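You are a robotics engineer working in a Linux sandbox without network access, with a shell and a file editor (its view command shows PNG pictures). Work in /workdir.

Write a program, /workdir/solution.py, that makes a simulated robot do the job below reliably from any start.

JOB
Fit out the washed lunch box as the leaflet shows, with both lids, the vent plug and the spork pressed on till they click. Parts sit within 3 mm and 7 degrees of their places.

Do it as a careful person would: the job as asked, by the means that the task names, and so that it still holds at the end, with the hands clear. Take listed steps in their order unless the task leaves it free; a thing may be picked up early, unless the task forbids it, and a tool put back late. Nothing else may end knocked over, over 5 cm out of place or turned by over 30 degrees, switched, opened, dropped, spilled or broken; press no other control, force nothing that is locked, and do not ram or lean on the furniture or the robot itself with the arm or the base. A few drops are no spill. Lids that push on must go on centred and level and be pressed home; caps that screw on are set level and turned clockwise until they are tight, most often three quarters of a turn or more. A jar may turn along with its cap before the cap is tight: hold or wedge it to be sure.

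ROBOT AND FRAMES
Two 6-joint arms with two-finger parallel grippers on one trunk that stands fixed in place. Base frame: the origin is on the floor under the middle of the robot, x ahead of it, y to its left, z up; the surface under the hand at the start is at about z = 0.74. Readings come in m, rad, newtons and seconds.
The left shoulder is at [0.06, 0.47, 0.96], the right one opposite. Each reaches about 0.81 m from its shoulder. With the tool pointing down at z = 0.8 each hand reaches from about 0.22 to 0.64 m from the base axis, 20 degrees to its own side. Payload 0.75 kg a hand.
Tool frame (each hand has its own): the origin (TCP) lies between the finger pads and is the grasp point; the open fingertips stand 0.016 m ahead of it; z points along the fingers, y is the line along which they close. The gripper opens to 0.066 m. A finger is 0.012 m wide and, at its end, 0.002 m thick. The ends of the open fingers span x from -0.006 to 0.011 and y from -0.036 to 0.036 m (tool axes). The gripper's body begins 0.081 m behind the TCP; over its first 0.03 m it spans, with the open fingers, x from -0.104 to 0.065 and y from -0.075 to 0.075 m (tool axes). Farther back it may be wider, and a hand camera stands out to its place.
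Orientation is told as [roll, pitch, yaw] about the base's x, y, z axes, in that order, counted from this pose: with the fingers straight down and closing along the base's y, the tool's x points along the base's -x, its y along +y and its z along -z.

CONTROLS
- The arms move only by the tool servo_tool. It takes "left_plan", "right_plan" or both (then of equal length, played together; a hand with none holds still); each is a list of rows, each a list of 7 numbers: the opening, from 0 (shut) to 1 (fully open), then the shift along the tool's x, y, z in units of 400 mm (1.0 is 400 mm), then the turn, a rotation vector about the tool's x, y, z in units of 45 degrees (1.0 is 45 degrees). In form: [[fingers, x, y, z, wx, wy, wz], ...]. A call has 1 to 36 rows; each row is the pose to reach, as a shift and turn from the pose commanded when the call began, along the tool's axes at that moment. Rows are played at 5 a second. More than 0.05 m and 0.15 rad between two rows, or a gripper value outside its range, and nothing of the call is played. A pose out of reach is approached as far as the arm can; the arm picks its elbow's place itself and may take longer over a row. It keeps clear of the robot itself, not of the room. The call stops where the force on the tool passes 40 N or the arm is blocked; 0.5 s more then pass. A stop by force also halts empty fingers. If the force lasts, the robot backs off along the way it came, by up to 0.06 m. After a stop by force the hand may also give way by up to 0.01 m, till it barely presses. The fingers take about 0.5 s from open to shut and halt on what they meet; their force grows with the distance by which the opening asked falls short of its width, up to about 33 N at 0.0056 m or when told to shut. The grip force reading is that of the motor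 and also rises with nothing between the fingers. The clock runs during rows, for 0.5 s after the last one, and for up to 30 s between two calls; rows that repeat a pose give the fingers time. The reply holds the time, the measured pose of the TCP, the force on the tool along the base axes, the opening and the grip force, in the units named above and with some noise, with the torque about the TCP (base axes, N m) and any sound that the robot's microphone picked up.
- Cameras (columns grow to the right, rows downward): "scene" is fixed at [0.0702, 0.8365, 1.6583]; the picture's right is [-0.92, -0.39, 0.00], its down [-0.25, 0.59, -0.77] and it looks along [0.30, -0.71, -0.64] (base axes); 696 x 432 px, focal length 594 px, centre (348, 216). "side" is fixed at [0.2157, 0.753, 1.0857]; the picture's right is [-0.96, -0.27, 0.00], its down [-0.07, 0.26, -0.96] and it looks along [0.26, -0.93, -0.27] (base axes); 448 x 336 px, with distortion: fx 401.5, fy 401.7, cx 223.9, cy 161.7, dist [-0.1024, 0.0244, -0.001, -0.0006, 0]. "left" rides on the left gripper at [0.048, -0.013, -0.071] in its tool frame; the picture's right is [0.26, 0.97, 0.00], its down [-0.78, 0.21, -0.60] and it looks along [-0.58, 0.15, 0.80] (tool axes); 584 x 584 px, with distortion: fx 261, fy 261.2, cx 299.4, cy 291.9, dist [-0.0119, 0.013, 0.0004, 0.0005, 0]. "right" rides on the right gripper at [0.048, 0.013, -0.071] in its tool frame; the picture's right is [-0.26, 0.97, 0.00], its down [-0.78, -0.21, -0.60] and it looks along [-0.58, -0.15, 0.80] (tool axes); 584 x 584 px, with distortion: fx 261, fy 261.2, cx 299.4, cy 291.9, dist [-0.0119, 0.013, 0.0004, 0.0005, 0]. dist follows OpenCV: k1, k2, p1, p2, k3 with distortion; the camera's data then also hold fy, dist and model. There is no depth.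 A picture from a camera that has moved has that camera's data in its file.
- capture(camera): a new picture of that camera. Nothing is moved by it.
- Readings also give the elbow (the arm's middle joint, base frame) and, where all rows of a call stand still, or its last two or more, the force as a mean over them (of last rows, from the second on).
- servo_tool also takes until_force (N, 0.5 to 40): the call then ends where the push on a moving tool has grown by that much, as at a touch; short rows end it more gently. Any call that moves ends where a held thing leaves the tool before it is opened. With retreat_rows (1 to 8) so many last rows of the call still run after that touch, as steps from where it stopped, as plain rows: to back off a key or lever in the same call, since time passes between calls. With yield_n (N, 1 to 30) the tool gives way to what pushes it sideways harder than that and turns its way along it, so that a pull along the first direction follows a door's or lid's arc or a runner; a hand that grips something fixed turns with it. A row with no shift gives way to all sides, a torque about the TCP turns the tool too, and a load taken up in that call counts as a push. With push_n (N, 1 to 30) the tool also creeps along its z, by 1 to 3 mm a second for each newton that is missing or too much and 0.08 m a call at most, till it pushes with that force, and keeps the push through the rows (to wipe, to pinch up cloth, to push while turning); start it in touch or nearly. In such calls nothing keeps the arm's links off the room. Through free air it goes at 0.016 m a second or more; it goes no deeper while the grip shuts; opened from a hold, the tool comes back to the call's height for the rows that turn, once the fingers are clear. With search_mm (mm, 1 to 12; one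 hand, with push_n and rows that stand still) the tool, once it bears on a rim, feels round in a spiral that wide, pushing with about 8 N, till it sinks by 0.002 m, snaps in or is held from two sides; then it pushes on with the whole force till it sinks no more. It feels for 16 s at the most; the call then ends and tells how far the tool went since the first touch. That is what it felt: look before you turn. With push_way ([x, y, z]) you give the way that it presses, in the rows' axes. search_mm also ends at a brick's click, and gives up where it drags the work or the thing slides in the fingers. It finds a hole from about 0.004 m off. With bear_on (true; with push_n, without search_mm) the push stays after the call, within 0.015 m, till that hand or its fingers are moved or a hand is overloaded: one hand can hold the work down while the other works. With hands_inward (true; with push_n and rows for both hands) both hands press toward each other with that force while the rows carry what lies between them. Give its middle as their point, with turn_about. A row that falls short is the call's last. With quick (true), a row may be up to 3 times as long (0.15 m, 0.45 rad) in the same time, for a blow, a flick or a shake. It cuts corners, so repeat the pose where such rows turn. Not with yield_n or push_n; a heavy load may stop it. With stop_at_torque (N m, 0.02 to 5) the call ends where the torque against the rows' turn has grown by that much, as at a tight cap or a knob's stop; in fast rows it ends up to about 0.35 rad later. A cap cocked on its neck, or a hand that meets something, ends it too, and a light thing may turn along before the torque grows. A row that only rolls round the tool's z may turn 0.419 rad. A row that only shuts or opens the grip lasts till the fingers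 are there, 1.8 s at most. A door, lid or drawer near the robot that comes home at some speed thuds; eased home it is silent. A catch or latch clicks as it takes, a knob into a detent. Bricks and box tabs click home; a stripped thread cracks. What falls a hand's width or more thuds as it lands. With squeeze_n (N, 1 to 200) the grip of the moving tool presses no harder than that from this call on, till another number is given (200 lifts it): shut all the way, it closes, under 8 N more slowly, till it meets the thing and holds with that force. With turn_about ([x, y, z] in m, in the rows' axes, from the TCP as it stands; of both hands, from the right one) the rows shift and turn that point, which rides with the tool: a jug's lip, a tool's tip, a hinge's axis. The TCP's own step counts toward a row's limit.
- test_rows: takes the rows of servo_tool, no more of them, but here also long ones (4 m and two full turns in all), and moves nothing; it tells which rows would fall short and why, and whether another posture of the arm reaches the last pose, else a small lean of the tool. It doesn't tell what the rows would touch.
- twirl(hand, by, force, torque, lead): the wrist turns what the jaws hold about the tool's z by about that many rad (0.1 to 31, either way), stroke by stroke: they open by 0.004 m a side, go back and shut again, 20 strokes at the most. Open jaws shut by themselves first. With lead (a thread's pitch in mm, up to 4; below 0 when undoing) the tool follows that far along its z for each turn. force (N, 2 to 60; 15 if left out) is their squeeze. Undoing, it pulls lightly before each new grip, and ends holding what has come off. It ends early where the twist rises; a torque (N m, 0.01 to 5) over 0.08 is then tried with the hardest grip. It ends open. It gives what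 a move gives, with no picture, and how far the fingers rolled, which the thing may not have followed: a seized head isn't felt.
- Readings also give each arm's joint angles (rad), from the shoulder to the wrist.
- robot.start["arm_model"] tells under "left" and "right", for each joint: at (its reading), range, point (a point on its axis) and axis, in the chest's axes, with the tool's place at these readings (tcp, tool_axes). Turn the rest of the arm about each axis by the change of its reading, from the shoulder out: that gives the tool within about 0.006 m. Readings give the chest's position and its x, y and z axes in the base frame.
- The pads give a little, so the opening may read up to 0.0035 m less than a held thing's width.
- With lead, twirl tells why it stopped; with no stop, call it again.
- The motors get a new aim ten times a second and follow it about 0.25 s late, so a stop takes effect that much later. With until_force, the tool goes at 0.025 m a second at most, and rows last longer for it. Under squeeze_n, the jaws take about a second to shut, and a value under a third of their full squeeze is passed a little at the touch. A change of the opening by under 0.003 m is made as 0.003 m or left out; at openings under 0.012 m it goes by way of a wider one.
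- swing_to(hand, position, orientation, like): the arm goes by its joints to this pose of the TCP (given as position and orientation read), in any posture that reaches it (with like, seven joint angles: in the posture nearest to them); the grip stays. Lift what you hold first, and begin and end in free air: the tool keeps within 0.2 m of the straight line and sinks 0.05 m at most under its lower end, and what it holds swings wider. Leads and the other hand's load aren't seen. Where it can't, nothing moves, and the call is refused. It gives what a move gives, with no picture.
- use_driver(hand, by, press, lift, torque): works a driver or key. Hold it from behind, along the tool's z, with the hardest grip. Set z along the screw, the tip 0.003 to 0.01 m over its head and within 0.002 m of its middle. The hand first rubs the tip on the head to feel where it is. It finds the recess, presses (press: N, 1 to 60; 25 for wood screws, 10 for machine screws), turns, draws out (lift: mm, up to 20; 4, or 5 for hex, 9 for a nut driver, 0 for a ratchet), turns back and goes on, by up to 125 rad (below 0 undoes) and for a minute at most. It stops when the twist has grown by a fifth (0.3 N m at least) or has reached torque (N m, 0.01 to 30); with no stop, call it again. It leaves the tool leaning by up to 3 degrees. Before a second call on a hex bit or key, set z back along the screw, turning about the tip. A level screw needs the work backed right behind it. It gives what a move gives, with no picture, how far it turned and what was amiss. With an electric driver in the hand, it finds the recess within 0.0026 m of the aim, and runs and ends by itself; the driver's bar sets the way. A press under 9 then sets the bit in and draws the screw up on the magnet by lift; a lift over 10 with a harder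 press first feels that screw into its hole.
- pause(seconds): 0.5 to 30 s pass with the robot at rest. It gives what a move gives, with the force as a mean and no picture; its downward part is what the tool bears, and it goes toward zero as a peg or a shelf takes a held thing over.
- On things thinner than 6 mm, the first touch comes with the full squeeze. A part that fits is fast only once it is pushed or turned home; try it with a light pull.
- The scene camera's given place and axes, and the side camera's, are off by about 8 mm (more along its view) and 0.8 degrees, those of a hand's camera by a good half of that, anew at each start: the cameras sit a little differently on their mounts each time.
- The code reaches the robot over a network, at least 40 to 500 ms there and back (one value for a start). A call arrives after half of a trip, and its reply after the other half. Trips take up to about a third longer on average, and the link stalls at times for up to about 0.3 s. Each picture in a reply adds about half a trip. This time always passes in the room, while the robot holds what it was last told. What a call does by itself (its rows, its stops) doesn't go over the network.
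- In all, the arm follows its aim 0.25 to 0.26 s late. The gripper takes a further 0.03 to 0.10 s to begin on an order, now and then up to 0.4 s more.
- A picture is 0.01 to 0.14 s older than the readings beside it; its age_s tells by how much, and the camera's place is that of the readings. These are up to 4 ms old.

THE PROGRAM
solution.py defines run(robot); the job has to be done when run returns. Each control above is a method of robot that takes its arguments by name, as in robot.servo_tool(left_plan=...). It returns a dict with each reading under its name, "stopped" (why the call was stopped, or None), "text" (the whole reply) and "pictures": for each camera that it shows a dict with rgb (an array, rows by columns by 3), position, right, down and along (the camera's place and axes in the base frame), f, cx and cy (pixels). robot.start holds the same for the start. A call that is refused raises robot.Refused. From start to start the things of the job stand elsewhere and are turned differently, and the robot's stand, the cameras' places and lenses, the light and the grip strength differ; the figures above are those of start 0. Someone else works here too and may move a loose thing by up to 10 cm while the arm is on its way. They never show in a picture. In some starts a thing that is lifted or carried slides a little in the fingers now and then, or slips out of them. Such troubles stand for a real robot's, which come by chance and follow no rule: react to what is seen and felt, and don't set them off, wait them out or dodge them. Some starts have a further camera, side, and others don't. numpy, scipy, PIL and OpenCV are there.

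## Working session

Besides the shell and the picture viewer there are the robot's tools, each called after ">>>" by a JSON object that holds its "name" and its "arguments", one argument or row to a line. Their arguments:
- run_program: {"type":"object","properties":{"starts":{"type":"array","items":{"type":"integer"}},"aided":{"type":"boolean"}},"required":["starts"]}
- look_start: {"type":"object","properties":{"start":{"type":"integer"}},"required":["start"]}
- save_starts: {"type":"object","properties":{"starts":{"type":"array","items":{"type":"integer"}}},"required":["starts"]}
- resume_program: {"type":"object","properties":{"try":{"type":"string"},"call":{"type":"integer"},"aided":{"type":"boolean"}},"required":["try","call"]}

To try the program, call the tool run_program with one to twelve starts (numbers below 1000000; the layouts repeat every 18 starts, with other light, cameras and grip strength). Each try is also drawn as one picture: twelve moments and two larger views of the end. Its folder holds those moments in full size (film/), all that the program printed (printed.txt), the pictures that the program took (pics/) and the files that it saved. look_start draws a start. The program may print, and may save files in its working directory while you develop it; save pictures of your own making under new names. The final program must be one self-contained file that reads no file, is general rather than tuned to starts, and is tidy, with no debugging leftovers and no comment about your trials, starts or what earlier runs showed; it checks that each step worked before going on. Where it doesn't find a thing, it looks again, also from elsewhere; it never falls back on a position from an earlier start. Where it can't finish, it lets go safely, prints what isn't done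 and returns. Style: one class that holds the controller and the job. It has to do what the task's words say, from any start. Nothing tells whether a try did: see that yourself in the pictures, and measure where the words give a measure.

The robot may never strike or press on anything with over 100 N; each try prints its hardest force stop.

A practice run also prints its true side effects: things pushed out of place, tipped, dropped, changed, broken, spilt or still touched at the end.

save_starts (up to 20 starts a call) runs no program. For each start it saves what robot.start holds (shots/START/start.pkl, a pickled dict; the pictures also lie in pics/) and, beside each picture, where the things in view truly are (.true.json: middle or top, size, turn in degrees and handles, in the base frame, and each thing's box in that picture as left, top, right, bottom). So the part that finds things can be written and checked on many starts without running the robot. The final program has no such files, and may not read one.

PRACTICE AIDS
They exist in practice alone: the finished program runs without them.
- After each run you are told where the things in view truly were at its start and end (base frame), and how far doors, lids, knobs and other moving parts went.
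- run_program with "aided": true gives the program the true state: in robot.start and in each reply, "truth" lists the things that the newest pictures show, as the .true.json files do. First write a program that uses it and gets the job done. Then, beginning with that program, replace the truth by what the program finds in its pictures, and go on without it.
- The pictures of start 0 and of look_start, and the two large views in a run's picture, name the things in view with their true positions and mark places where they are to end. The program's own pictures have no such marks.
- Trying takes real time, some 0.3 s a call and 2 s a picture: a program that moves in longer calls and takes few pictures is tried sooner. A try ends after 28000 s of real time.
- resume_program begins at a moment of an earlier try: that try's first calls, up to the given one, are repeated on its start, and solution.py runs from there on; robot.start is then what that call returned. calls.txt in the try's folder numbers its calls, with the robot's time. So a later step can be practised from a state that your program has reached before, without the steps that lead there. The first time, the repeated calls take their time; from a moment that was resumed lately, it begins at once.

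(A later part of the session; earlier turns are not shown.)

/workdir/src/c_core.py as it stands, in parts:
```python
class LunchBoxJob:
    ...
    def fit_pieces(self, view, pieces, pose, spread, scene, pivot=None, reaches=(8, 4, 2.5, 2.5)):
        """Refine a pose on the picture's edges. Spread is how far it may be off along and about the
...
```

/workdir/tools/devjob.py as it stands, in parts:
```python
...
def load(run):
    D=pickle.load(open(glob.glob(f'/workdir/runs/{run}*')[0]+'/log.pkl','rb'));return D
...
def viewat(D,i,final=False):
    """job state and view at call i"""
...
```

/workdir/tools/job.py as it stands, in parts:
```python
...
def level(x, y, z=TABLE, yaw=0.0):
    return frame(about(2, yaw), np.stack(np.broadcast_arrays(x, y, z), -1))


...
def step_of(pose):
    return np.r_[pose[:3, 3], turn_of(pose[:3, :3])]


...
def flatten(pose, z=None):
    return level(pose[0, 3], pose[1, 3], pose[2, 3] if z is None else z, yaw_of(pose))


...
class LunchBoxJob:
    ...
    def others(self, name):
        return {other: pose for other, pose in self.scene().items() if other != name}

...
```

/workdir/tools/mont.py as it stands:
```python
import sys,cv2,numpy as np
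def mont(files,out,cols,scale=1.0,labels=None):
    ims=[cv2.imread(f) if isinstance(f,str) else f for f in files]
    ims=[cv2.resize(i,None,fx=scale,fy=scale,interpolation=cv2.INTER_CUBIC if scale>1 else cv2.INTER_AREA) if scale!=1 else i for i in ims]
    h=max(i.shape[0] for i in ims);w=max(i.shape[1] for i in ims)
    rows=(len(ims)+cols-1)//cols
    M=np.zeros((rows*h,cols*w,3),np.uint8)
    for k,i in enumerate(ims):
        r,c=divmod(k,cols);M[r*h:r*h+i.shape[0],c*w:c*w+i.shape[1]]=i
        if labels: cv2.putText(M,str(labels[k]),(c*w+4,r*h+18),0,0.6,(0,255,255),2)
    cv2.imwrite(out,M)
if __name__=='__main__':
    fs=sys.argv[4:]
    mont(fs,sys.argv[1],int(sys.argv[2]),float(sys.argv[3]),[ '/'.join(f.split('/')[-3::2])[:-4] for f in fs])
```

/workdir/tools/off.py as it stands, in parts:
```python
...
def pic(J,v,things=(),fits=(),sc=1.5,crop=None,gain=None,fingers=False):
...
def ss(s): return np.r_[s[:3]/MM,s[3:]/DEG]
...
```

```bash
cd /workdir; cat src/f_hand.py src/g_job.py
```

```text
    # ------------------------------------------------------------ handling

    def track(self, view, name, radius=0.012):
        """Update a thing's pose from a picture; tells whether it is there."""
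        foot = self.fitted[name][2, 3] if name in self.fitted else self.feet.get(name, 0)
        pose = flatten(self.scene()[name], TABLE + foot)
        fit = unmoved = self.fit(view, name, pose, UNMOVED)
        if fit.support < 0.9 or fit.count < 80:
            fits = [self.search(view, name, pose, radius)]
            if max(fit.support, fits[0].support) < 0.8:
                fits += [self.fit(view, name, pose @ level(x * MM, y * MM, 0)) for x in (-5, 5) for y in (-5, 5)]
            fit = max([unmoved] + fits, key=lambda fit: fit.count * fit.support + 4 * (fit is unmoved))
        self.note("track", name, fit.count, fit.support, step_of(inv(self.scene()[name]) @ fit.pose), fit.doubt, fit.bleed, "" if fit is unmoved else "wide")  #dev
        if not self.credible(name, fit):
            return False
        self.record(name, fit.pose)
        return True

    def turned_round(self, view, name):
        """Tell the ends of a thing apart; true if they had been mistaken."""
        if SHAPES[name].symmetry != 360:
            return False
        fits = [self.fit(view, name, self.scene()[name] @ frame(about(2, flip))) for flip in (0, np.pi)]
        self.note("flip", [(f.count, round(float(f.support), 2)) for f in fits])  #dev
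        if fits[1].count * fits[1].support <= fits[0].count * fits[0].support + 2:
            return False
        self.record(name, fits[1].pose)
        return True

    def check_grip(self, view, jostled=False):
        """Measure how the held thing lies in the fingers; tells whether it has slid or tilted there."""
        arm, tool = self.arms[view.hand], self.true_pose(view.hand, view.joints)
        pads = tool @ frame(position=PAD - (0, 0, 0.003))
        if not self.holds(view.hand):
            raise RuntimeError(f"the {arm.held} has slipped out of the fingers")

        def refit(drop, tilt, spread, reaches):
            start = raised(pads, -drop * MM) @ frame(about(1, tilt * DEG))
            fit = self.fit(view, arm.held, start @ inv(pads) @ tool @ inv(arm.grip), spread, pivot=start, reaches=reaches)
            fit.merit = fit.count * fit.support * (1 - 0.003 * abs(drop) - 0.005 * abs(tilt) - 0.05 * (drop * tilt != 0))
            return fit

        fit = steady = refit(0, 0, IN_HAND, (3, 2.5)) if arm.in_view else refit(0, 0, SLIPPED, (7, 4, 2.5))
        if steady.support < 0.8:
            tilts = (0, -4, 4, -8, 8, -14, 14, -22, 22) if jostled or steady.support < 0.4 else (0,)
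            best = max((refit(drop, tilt, SLIPPED, (4, 2.5)) for drop in (0, 3, 6, 9, 12, -3) for tilt in tilts),
                       key=lambda fit: fit.merit)
            self.note("  other", best.count, best.support, step_of(inv(pads) @ best.pose @ arm.grip @ inv(tool) @ pads))  #dev
            if best.support > max(0.75, steady.support + 0.1) and best.count > max(0.75 * arm.in_view, steady.count):
                fit = best
        self.note("grip", arm.held, steady.count, steady.support, steady.step, steady.bleed, "" if fit is steady else "SLID")  #dev
        if fit.support < 0.25:
            raise RuntimeError(f"the {arm.held} lies askew in the fingers")
        if fit.support > 0.75:
            spin = 0 if SHAPES[arm.held].symmetry else yaw_of(arm.grip @ inv(tool) @ fit.pose)
            arm.grip, arm.in_view = frame(about(2, spin)) @ inv(fit.pose) @ tool, fit.count
        return fit is not steady

    def holds(self, hand):
        return self.reading[hand + "_width"] > 0.8 * MM

    def straddle(self, hand, name, grip, opening):
        """Bring the open fingers down on both sides of a thing; returns the tool's goal."""
        goal = self.where[name] @ grip
        self.travel(hand, raised(goal, SAFE_HEIGHT - goal[2, 3]))
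        self.set_opening(hand, opening)
        self.move(hand, raised(goal, LIFT))
        view = self.look(hand)
        if not self.track(view, name) or self.turned_round(view, name):
            raise RuntimeError(f"the {name} does not lie as expected")
        goal = self.where[name] @ grip
        self.approach(hand, raised(goal, LIFT - 0.012), 2 * MM)
        if not self.lower(hand, goal, 1 * MM) and self.miss(hand)[2] < -0.0035:
            raise RuntimeError(f"the fingers do not get down beside the {name}")
        self.relax(hand)
        return goal

    def pick(self, name, plan):
        hand, arm, how = plan.hand, self.arms[plan.hand], HANDLING[name]
        self.where[name] = plan.source
        goal = self.straddle(hand, name, plan.grip, how.width + how.gap)
        along = (inv(goal) @ self.tool(hand))[:3, 3] * (1, 0, 1)
        width = self.set_opening(hand, 0)
        tilt = turn_of((inv(goal) @ self.tool(hand))[:3, :3])[1]
        self.note("closed", width / MM, np.r_[along], tilt / DEG, self.reading[hand + "_gripper_force"])  #dev
        if abs(width - how.width + MM) > 2 * MM:
            raise RuntimeError(f"the fingers did not close on the {name}")
        arm.held, arm.choice, arm.grip = name, plan.choice, plan.grip @ frame(about(1, tilt), along)
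        arm.in_view = 0
        del self.where[name]
        self.rise(hand, LIFT)
        arm.goal = raised(goal, LIFT)
        self.check_grip(self.look(hand))

    def carry(self, hand, target):
        """Take the held thing, level and over the top of everything, to above the target."""
        arm, shoulder = self.arms[hand], SHOULDER[hand]
        start, goal = arm.goal, target @ arm.grip
        height = max(SAFE_HEIGHT - 0.02, goal[2, 3] + 0.012)
        first, last = (self.joints_for(hand, pose) for pose in (start, goal))
        swing = yaw_of(target @ inv(start @ inv(arm.grip)))
        rough = (last - first)[0] - (last - first)[5]
        swing = rough + wrap(swing - rough)
        share = np.linspace(0, 1, 4 + int(abs(swing) / 0.2))
        ends = [complex(*(pose[:2, 3] - shoulder[:2])) for pose in (start, goal)]
        spots = ends[0] * (ends[1] / ends[0]) ** share
        poses = frame(about(2, swing * (share - 1)) @ goal[:3, :3],
                      np.c_[spots.real + shoulder[0], spots.imag + shoulder[1], np.full(len(share), height)])
        self.make_way(hand)
        self.move(hand, *(self.within_reach(hand, pose) for pose in poses))

    def track_veiled_box(self, view):
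        """Update the box's pose from its outline, which shows faintly through the held lid."""
        box = flatten(self.where["box"], TABLE)
        fit = max((self.fit_pieces(view, VEILED_BOX, box @ level(x * MM, y * MM, 0), STANDING, self.others("box"))
                   for x in (0, -5, 5) for y in (0, -5, 5)), key=lambda fit: fit.count)
        self.note("veiled", fit.count, fit.support, step_of(inv(self.where["box"]) @ fit.pose), fit.doubt)  #dev
        if not self.credible("box", fit) or fit.doubt[:2].max() > 0.5 * MM:
            return False
        self.where["box"] = fit.pose
        return True

    def beacon(self):
        """The thing by which the box is located."""
        return "lid" if "lid" in self.fitted else "box"

    def sight(self, hand, radius=0.012, jostled=False):
        """Look at the held part and its host; tells whether the part has slid in the fingers.
        Close to its place the part may hide the host."""
        view, name = self.look(hand), self.arms[hand].held
        slid, host = self.check_grip(view, jostled), self.beacon()
        close = (self.scene()[name] - self.seat_pose(name))[2, 3] < SEATS[name].stops[0] - 0.008
        if name == "lid":
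            seen = close or self.track_veiled_box(view)
        else:
            seen = self.track(view, host, radius) or close
        if not seen:
            raise RuntimeError(f"the {host} is not where it was")
        return slid

    def line_up(self, hand, offset, height, tolerance, jostled=False):
        """Hold the part at this height over its place, as the camera sees the two."""
        arm = self.arms[hand]
        for _ in range(4):
            self.approach(hand, raised(self.seat_pose(arm.held) @ offset, height) @ arm.grip, tolerance)
            self.sight(hand, jostled=jostled)
            arm.goal = raised(self.seat_pose(arm.held) @ offset, height) @ arm.grip
            miss = self.miss(hand)
            self.note("line up", height / MM, miss)  #dev
            if norm(miss[:2]) < 2.5 * tolerance and norm(miss[3:]) < 3 * DEG:
                self.lower(hand, arm.goal, tolerance)
                return
        raise RuntimeError(f"the {arm.held} does not line up with its place")

    def height_over_seat(self, hand):
        """How far the highest point of the held part's underside is above its place."""
        name = self.arms[hand].held
        corners = grid((-500, 500), (-500, 500), 0) * SHAPES[name].size
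        return apply(inv(self.seat_pose(name)) @ self.scene()[name], corners)[:, 2].max()

    def slide_in(self, hand, offset, jostled):
        """Bring the part down to its place, looking on the way; tells whether it got there."""
        arm, place = self.arms[hand], SEATS[self.arms[hand].held]

        def goal(height, skew=0.0):
            return raised(self.seat_pose(arm.held) @ offset @ frame(about(2, skew)), height) @ arm.grip

        if place.skew:
            skew = max((-place.skew, place.skew), key=lambda skew: self.slack(hand, goal(place.stops[0], skew)))
            self.line_up(hand, offset @ frame(about(2, skew)), place.stops[0], 1 * MM, jostled)
            if not self.lower(hand, goal(place.stops[1], skew), 1 * MM, 0.005) or self.sight(hand):
                return False
            self.move(hand, goal(place.stops[1]))
            if self.sight(hand):
                return False
            self.lower(hand, goal(place.stops[1]), 0.6 * MM, 0.003)
            if self.lower(hand, goal(0.03), 1.5 * MM, 0.003):
                self.lower(hand, goal(place.drop or -0.008), 3 * MM, 0.005)
        else:
            self.line_up(hand, offset, place.stops[0], 1.5 * MM, jostled)
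            self.line_up(hand, offset, place.stops[1], 0.7 * MM)
            self.lower(hand, goal(-0.008), 3 * MM, 0.003)
            self.check_grip(self.look(hand), jostled=True)
        self.note("sunk", self.height_over_seat(hand) / MM, step_of(inv(self.seat_pose(arm.held) @ offset) @ self.scene()[arm.held]))  #dev
        return self.height_over_seat(hand) < place.within

    def press(self, hand, most):
        """Push straight down, harder and harder, till it clicks."""
        arm, snaps, start = self.arms[hand], self.snaps, self.tool(hand)[2, 3]
        give = -jacobian(hand, self.joints(hand), self.working_point(hand))[2] / STIFFNESS
        for _ in range(14):
            wanted = most - self.reading[hand + "_wrist_force"][2]
            if self.snaps > snaps or wanted < 1 or self.tool(hand)[2, 3] < start - 0.005:
                break
            if not self.follow(hand, [arm.aim + min(wanted, 5) * give]):
                break
            self.note("  press", self.miss(hand), self.reading[hand + "_wrist_force"])  #dev

    def release(self, hand):
        """Let go and draw the hand up; returns where the thing was left."""
        arm, how = self.arms[hand], HANDLING[self.arms[hand].held]
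        self.relax(hand)
        pose = arm.goal @ inv(arm.grip)
        arm.held = arm.grip = None
        self.set_opening(hand, how.width + how.release)
        self.rise(hand, 0.045)
        arm.goal = raised(arm.goal, 0.045)
        return pose

    def push_home(self, hand, name):
        """Press with the shut fingertips on the top of the part under them."""
        arm, snaps = self.arms[hand], self.snaps
        self.set_opening(hand, 0)
        top = self.scene()[name][2, 3] + SHAPES[name].solids[:, 1, 2].max()
        goal = raised(arm.goal, top - apply(arm.goal, PAD[None])[0, 2])
        self.approach(hand, raised(goal, 0.009), 1 * MM)
        self.lower(hand, raised(goal, -0.008), 3 * MM, 0.003)
        self.press(hand, 38)
        self.relax(hand)
        self.rise(hand, LIFT)
        arm.goal = raised(goal, LIFT)
        if self.snaps > snaps:
            self.clicked.add(name)

    def insert(self, hand, name, turned):
        arm, place, snaps = self.arms[hand], SEATS[name], self.snaps
        hover = raised(self.seat_pose(name) @ turned, place.stops[0])
        if name == "lid":
            hover = frame(position=0.04 * (hover @ arm.grip)[:3, 0] * (1, 1, 0)) @ hover
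        self.carry(hand, hover)
        self.sight(hand, 0.03)
        for attempt, (x, y) in enumerate(((0, 0), (0, 0), (0, 1.5), (0, -1.5), (1.5, 0), (-1.5, 0))):
            if self.slide_in(hand, level(x * MM, y * MM, 0) @ turned, attempt > 0) or self.snaps > snaps:
                break
            self.note("BLOCKED")  #dev
            self.rise(hand, place.stops[0] + 0.008 - (self.scene()[name] - self.seat_pose(name))[2, 3])
        else:
            raise RuntimeError(f"the {name} does not go into its place")
        if place.clicks and self.snaps == snaps:
            self.press(hand, 22)
        self.release(hand)
        self.fitted[name] = inv(self.where["box"]) @ self.seat_pose(name)
        if self.snaps > snaps:
            self.clicked.add(name)
        self.note("snaps", self.snaps - snaps)  #dev

    def measure(self, view, name):
        """A fitted part's pose in the box, as the picture shows it, or None."""
        if not self.track(view, self.beacon()):
            return None
        fit = self.fit(view, name, self.scene()[name], SEATED, reaches=(4, 3, 2.5))
        self.note("measure", name, fit.count, fit.support, step_of(inv(self.seat_pose(name)) @ fit.pose), fit.doubt)  #dev
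        return inv(self.where["box"]) @ fit.pose if self.credible(name, fit) else None

    def shift(self, name, target, plan):
        """Take a thing to another place on the table."""
        hand, arm = plan.hand, self.arms[plan.hand]
        self.pick(name, plan)
        self.carry(hand, target @ plan.turn)
        self.check_grip(self.look(hand))
        goal = target @ plan.turn @ arm.grip
        self.approach(hand, raised(goal, 0.008), 2 * MM)
        self.lower(hand, raised(goal, -0.008), 4 * MM, 0.003)
        self.where[name] = flatten(self.release(hand), TABLE)
        return self.track(self.look(hand), name)

    def tow(self, plan):
        """Draw the rack along by a divider that stands between its pegs."""
        hand, arm, how = plan.hand, self.arms[plan.hand], HANDLING[plan.name]
        self.straddle(hand, plan.name, plan.grip, how.width + how.gap)
        start = self.where[plan.name]
        width = self.set_opening(hand, 0)
        self.note("tow", width / MM, plan.way / MM, plan.yaw / DEG)  #dev
        if self.holds(hand):
            self.rise(hand, 0.004)
            for share in (0.25, 0.5, 0.75, 1):
                self.move(hand, start @ level(0, share * plan.way, 0.004, share * plan.yaw) @ plan.grip)
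                self.note("  towed", self.miss(hand), self.reading[hand + "_wrist_force"])  #dev
            self.lower(hand, raised(arm.goal, -0.004), 4 * MM, 0.003)
            shift = flatten(self.tool(hand) @ inv(plan.grip), start[2, 3]) @ inv(start)
            self.where.update({name: shift @ self.where[name] for name in (*DIVIDERS, "rack") if name in self.where})
        self.relax(hand)
        self.set_opening(hand, how.width + how.gap)
        self.rise(hand, LIFT)
        arm.goal = raised(arm.goal, LIFT)

    # ------------------------------------------------------------ the job

    def bring_rack_in_reach(self):
        for _ in range(2):
            if "rack" not in self.where or self.rack_cost(np.eye(4)) < 5:
                return
            for name in ("rack", *DIVIDERS):
                if name in self.where:
                    self.locate(name)
            self.rack_home = self.where["rack"] if self.rack_home is None else self.rack_home
            plan = self.plan_towing()
            if not plan:
                return
            self.tow(plan)

    def put_aside(self, name, box):
        """Take a small part to a spot that is handy for fitting it, and clear of the box's place."""
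        self.locate(name)
        spot, plan = self.resting_place(name, box)
        if not plan:
            raise RuntimeError(f"there is no way to move the {name}")
        self.shift(name, spot, plan)

    def arrange(self):
        """Bring the rack and the box to where the arms can work with them."""
        self.bring_rack_in_reach()
        place, in_the_way = self.work_place()
        if place is None:
            return
        for name in in_the_way:
            self.put_aside(name, place)
        self.locate("box")
        plan = self.plan("box", place, LIFT, self.picks("box"))
        if not plan:
            raise RuntimeError("the box is out of reach")
        self.shift("box", place, plan)

    def prepare(self, name):
        """Plan how to fit a part, moving it or the box first where that is needed."""
        held = self.holder(name)
        if not held:
            self.locate(name)
        plan = self.plan_fitting(name)
        if name in SMALL_PARTS and not held and (not plan or plan.cost > 6):
            self.put_aside(name, self.where["box"])
            plan = self.plan_fitting(name)
        if not plan:
            self.arrange()
            plan = self.plan_fitting(name)
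        if not plan:
            raise RuntimeError(f"the {name} is out of reach")
        return plan

    def fit_part(self, name):
        place = SEATS[name]
        if name not in self.fitted:
            plan = self.prepare(name)
            self.note("=====", name, plan.hand, plan.cost, np.degrees(np.arcsin(plan.grip[2, 0])))  #dev
            if not self.holder(name):
                self.pick(name, plan)
            self.insert(plan.hand, name, plan.turn)
            self.measure(self.look(plan.hand), name)
            for _ in range(2):
                if place.clicks and name not in self.clicked:
                    self.push_home(plan.hand, name)
                    self.measure(self.look(plan.hand), name)
        if place.clicks and name not in self.clicked:
            raise RuntimeError(f"the {name} has not clicked")

    def recover(self):
        """After a setback, free the hands that hold nothing properly, go up, and look for the box."""
        for hand, arm in self.arms.items():
            if arm.held and not self.holds(hand):
                name, arm.held = arm.held, None
                self.record(name, flatten(self.tool(hand) @ inv(arm.grip), TABLE))
            if not arm.held:
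                self.set_opening(hand, min(self.reading[hand + "_width"] + 0.01, FULL_OPENING))
            if self.tool(hand)[2, 3] < SAFE_HEIGHT - 0.04:
                self.rise(hand, 0.04)
                arm.goal = self.tool(hand)
        self.locate(self.beacon())

    def persist(self, step, *arguments):
        for attempt in range(5):
            try:
                if attempt:
                    self.recover()
                return step(*arguments)
            except (RuntimeError, self.robot.Refused) as setback:
                print(f"Setback: {setback}")
                if "is not to be found" in str(setback): raise  #dev
        raise RuntimeError("too many setbacks")

    def run(self):
        try:
            self.survey()
            self.stage("survey")  #dev
            self.persist(self.arrange)
            self.stage("arrange")  #dev
            for name in SEATS:
                self.persist(self.fit_part, name)
                self.stage(name)  #dev
            print("The lunch box is fitted out.")
        except (RuntimeError, self.robot.Refused) as trouble:
            print(f"Given up, {trouble}. Not done:", ", ".join(name for name in SEATS if name not in self.fitted))
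        for hand in HANDS:
            self.transfer(hand, PARKED[hand])
```

```bash
cd /workdir; cat tools/lg.sh; cat tools/t20.py; cat tools/show.py; grep -n -E "veiled|Setback|===== lid|MARK (ice|lid)|line up|sunk|BLOCKED" runs/021_start5/full.txt | awk '/===== lid/{f=1} f' | head -40; ls runs | tail -12
```

```text
grep -v "^\[[0-9]*\]     down\|lowered" /workdir/runs/$1/full.txt | cut -c1-${W:-150}
"""believed vs true pose of the held part in the box"""
from devjob import *
D=load(sys.argv[1]);a,b=int(sys.argv[2]),int(sys.argv[3]);S=shots(D)
for i in S:
    if not a<=i+1<=b: continue
    n,kw,rec,st=D['calls'][i];st=pickle.loads(st);h=kw['camera'];arm=st['arms'][h]
    if not arm.held: continue
    J=LunchBoxJob(SimpleNamespace(start=D['start']));vars(J).update(st);T={t['name']:t for t in rec['truth']}
    t=T.get(TN.get(arm.held,arm.held));B=tpose(rec['truth'],'box')
    if t is None or B is None: continue
    sol=SHAPES[arm.held].solids;mid=(sol[:,0].min(0)+sol[:,1].max(0))/2
    P=inv(J.where['box'])@J.scene()[arm.held]
    print(i+1,arm.held,'believed',apply(P,mid[None])[0]/MM,'yaw %.1f tilt %.1f'%(yaw_of(P)/DEG,lean_of(P)/DEG),'true',apply(inv(B),np.array([t['centre']]))[0]/MM,'yaw %.0f'%((t['yaw']-yaw_of(B)/DEG+180)%360-180),'tilt',t['tilt'],'box',B[:2,3]/MM,round(yaw_of(B)/DEG))
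"""show.py RUN call[:name,name] ... : pictures with fits redone"""
from devjob import *
D=load(sys.argv[1]);ims=[];sc=float(sys.argv[2])
for a in sys.argv[3:]:
    i,_,names=a.partition(':');i=str(min(k+1 for k in shots(D) if k+1>=int(i)));J,v,tr=viewat(D,int(i)-1);fits=[];J.robot=SimpleNamespace(calls=[0]*int(i))
    f0=J.fit_pieces
    for a in J.arms.values(): a.in_view=getattr(a,"in_view",50)
    def spy(*a,**k): fits.append(f0(*a,**k));return fits[-1]
    J.fit_pieces=spy;keep=[]
    for n in filter(None,names.replace('_',' ').split(',')):
        fits.clear();J.check_grip(v) if n=='g' else J.track(v,n);keep.append(max(fits,key=lambda f:f.count))
    im=pic(J,v,fits=keep,sc=sc,crop=(0,0,584,500));cv2.putText(im,i,(4,20),0,.7,(0,255,255),2);ims.append(im)
mont(ims,'../view/a.png',3 if len(ims)!=4 else 2)
364:[414] ===== lid right 1.26 15.0
376:[429] veiled 138 0.9 [-2.7 -5.4  6.2  0.2 -0.8 -0.6] [0.2 0.2 0.4 0.3 0.2 0.1]
382:[435] veiled 174 0.93 [ 1.7  3.7 -6.5 -0.6  0.8 -0.3] [0.2 0.1 0.4 0.2 0.2 0.1]
383:[435] line up 45.0 [ 1.5  4.5 -5.4 -0.5  0.7  0. ]
387:[438] veiled 176 0.98 [-4.6 -5.7  8.6  0.5 -1.1  0.4] [0.2 0.1 0.4 0.2 0.2 0.1]
388:[438] line up 45.0 [-4.4 -6.2  8.6 -0.5 -0.1  0.1]
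394:[444] veiled 183 0.97 [ 4.5  5.7 -9.  -0.5  1.1 -0.4] [0.2 0.1 0.4 0.2 0.2 0.1]
395:[444] line up 45.0 [ 4.9  6.  -9.5 -0.1  0.6 -0.3]
400:[448] veiled 173 0.98 [-4.2 -5.1  8.2  0.6 -0.7  0.4] [0.2 0.1 0.4 0.2 0.2 0.1]
401:[448] line up 45.0 [-4.4 -6.6  9.8  0.5 -0.9  0.2]
402:Setback: the lid does not line up with its place
404:[452] ===== lid right 0.79 15.0
407:[456] veiled 136 0.91 [-2.  -4.4  5.6  0.3 -0.9 -0.5] [0.2 0.2 0.4 0.3 0.2 0.1]
412:[462] veiled 179 0.94 [ 1.2  3.5 -6.1 -0.6  0.7 -0.3] [0.2 0.1 0.4 0.2 0.2 0.1]
413:[462] line up 45.0 [ 1.4  3.9 -3.5  0.4  0.1 -0.1]
418:[466] veiled 180 0.99 [-4.  -5.2  8.   0.2 -1.1  0.2] [0.2 0.1 0.4 0.2 0.2 0.1]
419:[466] line up 45.0 [-5.5 -5.8  8.9 -0.2 -0.6  0.2]
424:[471] veiled 185 0.97 [ 3.9  5.2 -8.  -0.3  1.1 -0.2] [0.2 0.1 0.4 0.2 0.2 0.1]
425:[471] line up 45.0 [ 4.4  4.9 -6.7  0.   1.  -0.4]
430:[476] veiled 167 0.89 [-0.1 -0.3 -0.2 -0.1  0.2  0. ] [0.2 0.1 0.4 0.2 0.2 0.1]
431:[476] line up 45.0 [-0.4 -0.4 -1.7 -0.2 -0.  -0.2]
439:[481] line up 14.0 [ 0.4  0.3  2.6 -0.1 -0.1 -0.1]
445:[485] sunk 7.46 [ 0.9  2.   6.1  0.9 -0.3  0. ]
446:[485] BLOCKED
450:[488] veiled 177 0.98 [-4.3 -5.5  9.   0.8 -1.   0.5] [0.2 0.1 0.4 0.2 0.2 0.1]
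451:[488] line up 45.0 [-4.  -6.6  7.4  0.1 -1.3  0.3]
457:[494] veiled 180 0.95 [ 4.5  5.5 -9.  -0.8  1.  -0.5] [0.2 0.1 0.4 0.2 0.2 0.1]
458:[494] line up 45.0 [ 4.3  5.6 -7.3 -0.9  0.8 -0.5]
462:[497] veiled 167 0.9 [-0.2  0.2 -0.1  0.   0.1 -0. ] [0.2 0.1 0.4 0.2 0.2 0.1]
463:[497] line up 45.0 [ 0.9  0.3 -1.1  0.5 -0.3 -0.3]
470:[507] line up 14.0 [-0.5 -0.9 -0.7  0.3 -0.4  0.1]
479:[517] sunk 2.49 [ 1.3  1.3  1.7  0.1 -0.4  0. ]
489:MARK lid 526
511:[549] line up 30.0 [-1.1  0.5 -0.4  0.5  0.2  0.3]
518:[556] line up 14.0 [-0.5 -0.2 -1.8  0.2  0.   0.1]
527:[563] sunk 3.13 [ 1.3  0.1  3.   0.1 -0.6  0.1]
559:[593] line up 30.0 [ 0.2 -0.4 -0.5  1.  -0.7 -0.3]
566:[598] line up 15.0 [ 0.5  0.2 -0.8  1.8 -1.3 -0.1]
574:[604] sunk 3.15 [ 0.4  0.9  1.5 -1.5  1.   0.2]
018_start15
019_start15
020_start0
020_start1
020_start3
020_start8
021_start0
021_start1
021_start2
021_start5
021_start6
021_start8
```

```bash
cd /workdir/tools; cat off.py | head -60; python t20.py 021_start5 425 520
```

```text
import sys,pickle,glob,time,importlib
sys.path.insert(0,'/workdir/tools')
from job import *
from mont import mont
np.set_printoptions(precision=2,suppress=True,linewidth=200)
TN={'box':'lunch box','pot':'dressing pot','pot lid':'dressing pot lid','lid':'lunch box lid','plug':'vent plug','rack':'peg rack','rest':'spork rest'}
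def tpose(truth,name):
    t=next((t for t in truth if t['name']==TN.get(name,name)),None)
    return None if t is None else level(*t['centre'][:2],t['foot_top_z'][0],t['yaw']*DEG)
def old(run):
    D=pickle.load(open(glob.glob(f'/workdir/runs/{run}*')[0]+'/log.pkl','rb'))
    return LunchBoxJob(SimpleNamespace(start=D['start'])),D['log']
def oldview(J,e): return J.view_of(e['cam'],e['pic'],e['read'][e['cam']+'_width'])
def pic(J,v,things=(),fits=(),sc=1.5,crop=None,gain=None,fingers=False):
    g=gain or min(2.2,200/np.percentile(v.image,97))
    im=cv2.resize(np.clip(v.image[...,::-1]*g,0,255).astype(np.uint8),None,fx=sc,fy=sc,interpolation=cv2.INTER_CUBIC)
    def dot(p,c,r=.8):
        if np.isfinite(p).all(): cv2.circle(im,tuple(int(x) for x in ((p+.5)*sc-.5)*16),int(16*r),c,-1,cv2.LINE_AA,4)
    for n,pose in things:
        for pc in (SHAPES[n].pieces if isinstance(n,str) else n):
            for p in J.outline(v,pc.points,inv(J.camera(v))@pose)[1][::2]: dot(p,(255,0,255),.6)
    for f in fits:
        for p,a in zip(f.edges,f.agrees): dot(p,(0,255,0) if a else (0,0,255),.6)
    if fingers: cv2.drawContours(im,cv2.findContours(cv2.resize(v.fingers,None,fx=sc,fy=sc),0,1)[0],-1,(0,255,255),1)
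    if crop: im=im[max(0,int(crop[1]*sc)):int(crop[3]*sc),max(0,int(crop[0]*sc)):int(crop[2]*sc)]
    return im
def ss(s): return np.r_[s[:3]/MM,s[3:]/DEG]
def calib_old(run,h,idx,truthcal=True):
    J,L=old(run);J.calibrate_camera([oldview(J,L[i]) for i in idx][:3])
    for rep in range(2):
        J.sightings=[]
        for i in idx:
            v=oldview(J,L[i]);f=J.search(v,'box',tpose(L[i]['truth'],'box'),.04,spread=LOOSE);J.note_box(v,f);J.calibrate()
    return J,L
def ortho(J,views,poses,o,u,w,ur,wr,res=6,gain=1.5,grid=10):
    a=np.arange(ur[0],ur[1],1/res)+.5/res;b=np.arange(wr[1],wr[0],-1/res)-.5/res
    X=(np.array(o,float)+a[None,:,None]*np.array(u,float)+b[:,None,None]*np.array(w,float))/1000;st=[]
    for v,P in zip(views,poses):
        uv=J.project(v,apply(inv(J.camera(v))@P,X));im=J.sample(v.image,uv)[...,::-1].copy()
        im[~((uv>0).all(-1)&(uv<583).all(-1)&(J.sample(v.fingers,uv)==0))]=np.nan;st.append(im)
    import warnings;warnings.simplefilter('ignore')
    im=np.clip(np.nan_to_num(np.nanmedian(st,0))*gain,0,255).astype(np.uint8);ov=im.copy()
    for x in range(int(np.ceil(ur[0]/grid))*grid,int(ur[1])+1,grid):
        c=int((x-ur[0])*res);cv2.line(ov,(c,0),(c,im.shape[0]),(0,255,255),1)
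        for m in (im,ov):cv2.putText(m,str(x),(c+2,12),0,.42,(255,255,255),1)
    for y in range(int(np.ceil(wr[0]/grid))*grid,int(wr[1])+1,grid):
        c=int((wr[1]-y)*res);cv2.line(ov,(0,c),(im.shape[1],c),(0,255,255),1)
        for m in (im,ov):cv2.putText(m,str(y),(2,c-2),0,.42,(255,255,255),1)
    return cv2.addWeighted(im,.72,ov,.28,0)
427 lid believed [ 130.7 -295.7   41.9] yaw -104.5 tilt 0.4 true [ 132.9 -292.4   39. ] yaw -104 tilt 0 box [364.  23.] 1
429 lid believed [ 33.3   4.4 129.8] yaw 0.6 tilt 0.5 true [ 34.2   8.4 126. ] yaw 1 tilt 1 box [364.  23.] 1
435 lid believed [  1.7   0.  118.5] yaw -0.2 tilt 0.2 true [ -2.  -2. 121.] yaw 0 tilt 0 box [364.  23.] 1
438 lid believed [ -1.6  -0.7 119.5] yaw 0.3 tilt 1.4 true [ -2.   2. 116.] yaw 0 tilt 1 box [364.  23.] 1
444 lid believed [  1.6   0.7 120.1] yaw -0.1 tilt 0.6 true [ -6.1  -3.9 125. ] yaw 0 tilt 0 box [364.  23.] 1
448 lid believed [ -0.4   0.6 117.9] yaw 0.2 tilt 0.2 true [ -0.9   3.  114. ] yaw 0 tilt 1 box [364.  23.] 1
456 lid believed [ 35.7   2.9 127.5] yaw 0.6 tilt 0.3 true [ 36.1   6.4 120. ] yaw 1 tilt 1 box [364.  23.] 1
462 lid believed [  1.2   0.7 117. ] yaw -0.2 tilt 1.2 true [ -2.  -1. 119.] yaw 0 tilt 1 box [364.  23.] 1
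466 lid believed [  0.4  -0.  118.6] yaw 0.0 tilt 0.7 true [ -0.9   3.  114. ] yaw 0 tilt 0 box [364.  23.] 1
471 lid believed [  1.5   0.7 118.4] yaw 0.1 tilt 0.3 true [ -6.1  -2.9 122. ] yaw 0 tilt 1 box [364.  23.] 1
476 lid believed [  0.6  -0.  121. ] yaw 0.2 tilt 0.2 true [ -1.   2. 117.] yaw 0 tilt 0 box [364.  23.] 1
481 lid believed [-0.3 -0.4 85.9] yaw 0.1 tilt 0.2 true [-1.  2. 82.] yaw 0 tilt 0 box [364.  23.] 1
485 lid believed [ 0.8  1.6 80.5] yaw -0.1 tilt 0.7 true [ 0.1  4.  76. ] yaw 0 tilt 1 box [364.  23.] 1
488 lid believed [ -1.2  -0.2 121.1] yaw 0.1 tilt 0.7 true [ -2.   2. 117.] yaw 0 tilt 1 box [364.  23.] 1
494 lid believed [  1.9   1.  117.9] yaw -0.0 tilt 0.2 true [ -5.1  -2.9 123. ] yaw 0 tilt 1 box [364.  23.] 1
497 lid believed [ -0.8  -0.2 120.5] yaw 0.3 tilt 0.7 true [ -1.   2. 116.] yaw 0 tilt 1 box [364.  23.] 1
507 lid believed [ 0.6  1.  89.1] yaw -0.1 tilt 0.4 true [ 0.1  3.  85. ] yaw 0 tilt 1 box [364.  23.] 1
517 lid believed [ 1.2  1.2 76.1] yaw -0.1 tilt 0.7 true [ 1.  1. 72.] yaw 0 tilt 0 box [364.  26.] 1
```

```bash
cd /workdir/tools; cat > v1.py <<'E'
from devjob import *
D=load(sys.argv[1]);ims=[]
for i in map(int,sys.argv[2:]):
    J,v,tr=viewat(D,i-1);J.robot=SimpleNamespace(calls=[0]*i)
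    box=flatten(J.where['box'],TABLE)
    fits=[J.fit_pieces(v,VEILED_BOX,box@level(x*MM,y*MM,0),STANDING,J.others('box')) for x in (0,-5,5) for y in (0,-5,5)]
    for f in fits: print(i,f.count,round(f.support,2),ss(step_of(inv(box)@f.pose)),round(f.bleed,2))
    ims.append(pic(J,v,fits=[max(fits,key=lambda f:f.count)],sc=1.6,crop=(0,0,584,500)))
    sh=v.image.mean(-1)+15;t=(v.image@(-1,.5,.5))/sh
    ims.append(cv2.resize(cv2.applyColorMap(np.uint8(np.clip(t*600+60,0,255)),cv2.COLORMAP_VIRIDIS),None,fx=1.6,fy=1.6)[:800])
mont(ims,'../view/a.png',2)
E
python v1.py 021_start5 438
```

```text
438 165 0.9 [ 0.   0.1 -0.1 -0.4 -0.1 -0.1] -0.02
438 176 0.98 [-4.6 -5.7  8.7  0.3 -1.   0.4] 1.93
438 164 0.9 [ 0.   0.1 -0.1 -0.4 -0.1 -0.1] -0.02
438 165 0.9 [ 0.   0.1 -0.1 -0.4 -0.1 -0.1] -0.02
438 116 0.63 [-7.  -5.6  8.7  0.2 -0.7  0.4] 2.1
438 165 0.9 [ 0.   0.1 -0.1 -0.4 -0.  -0.1] -0.03
438 165 0.9 [ 0.   0.1 -0.1 -0.4 -0.  -0.1] -0.03
438 176 0.98 [-4.6 -5.6  8.6  0.4 -0.9  0.4] 1.94
438 156 0.84 [-0.7  0.6 -0.2  0.1 -0.1 -0.2] -0.11
```

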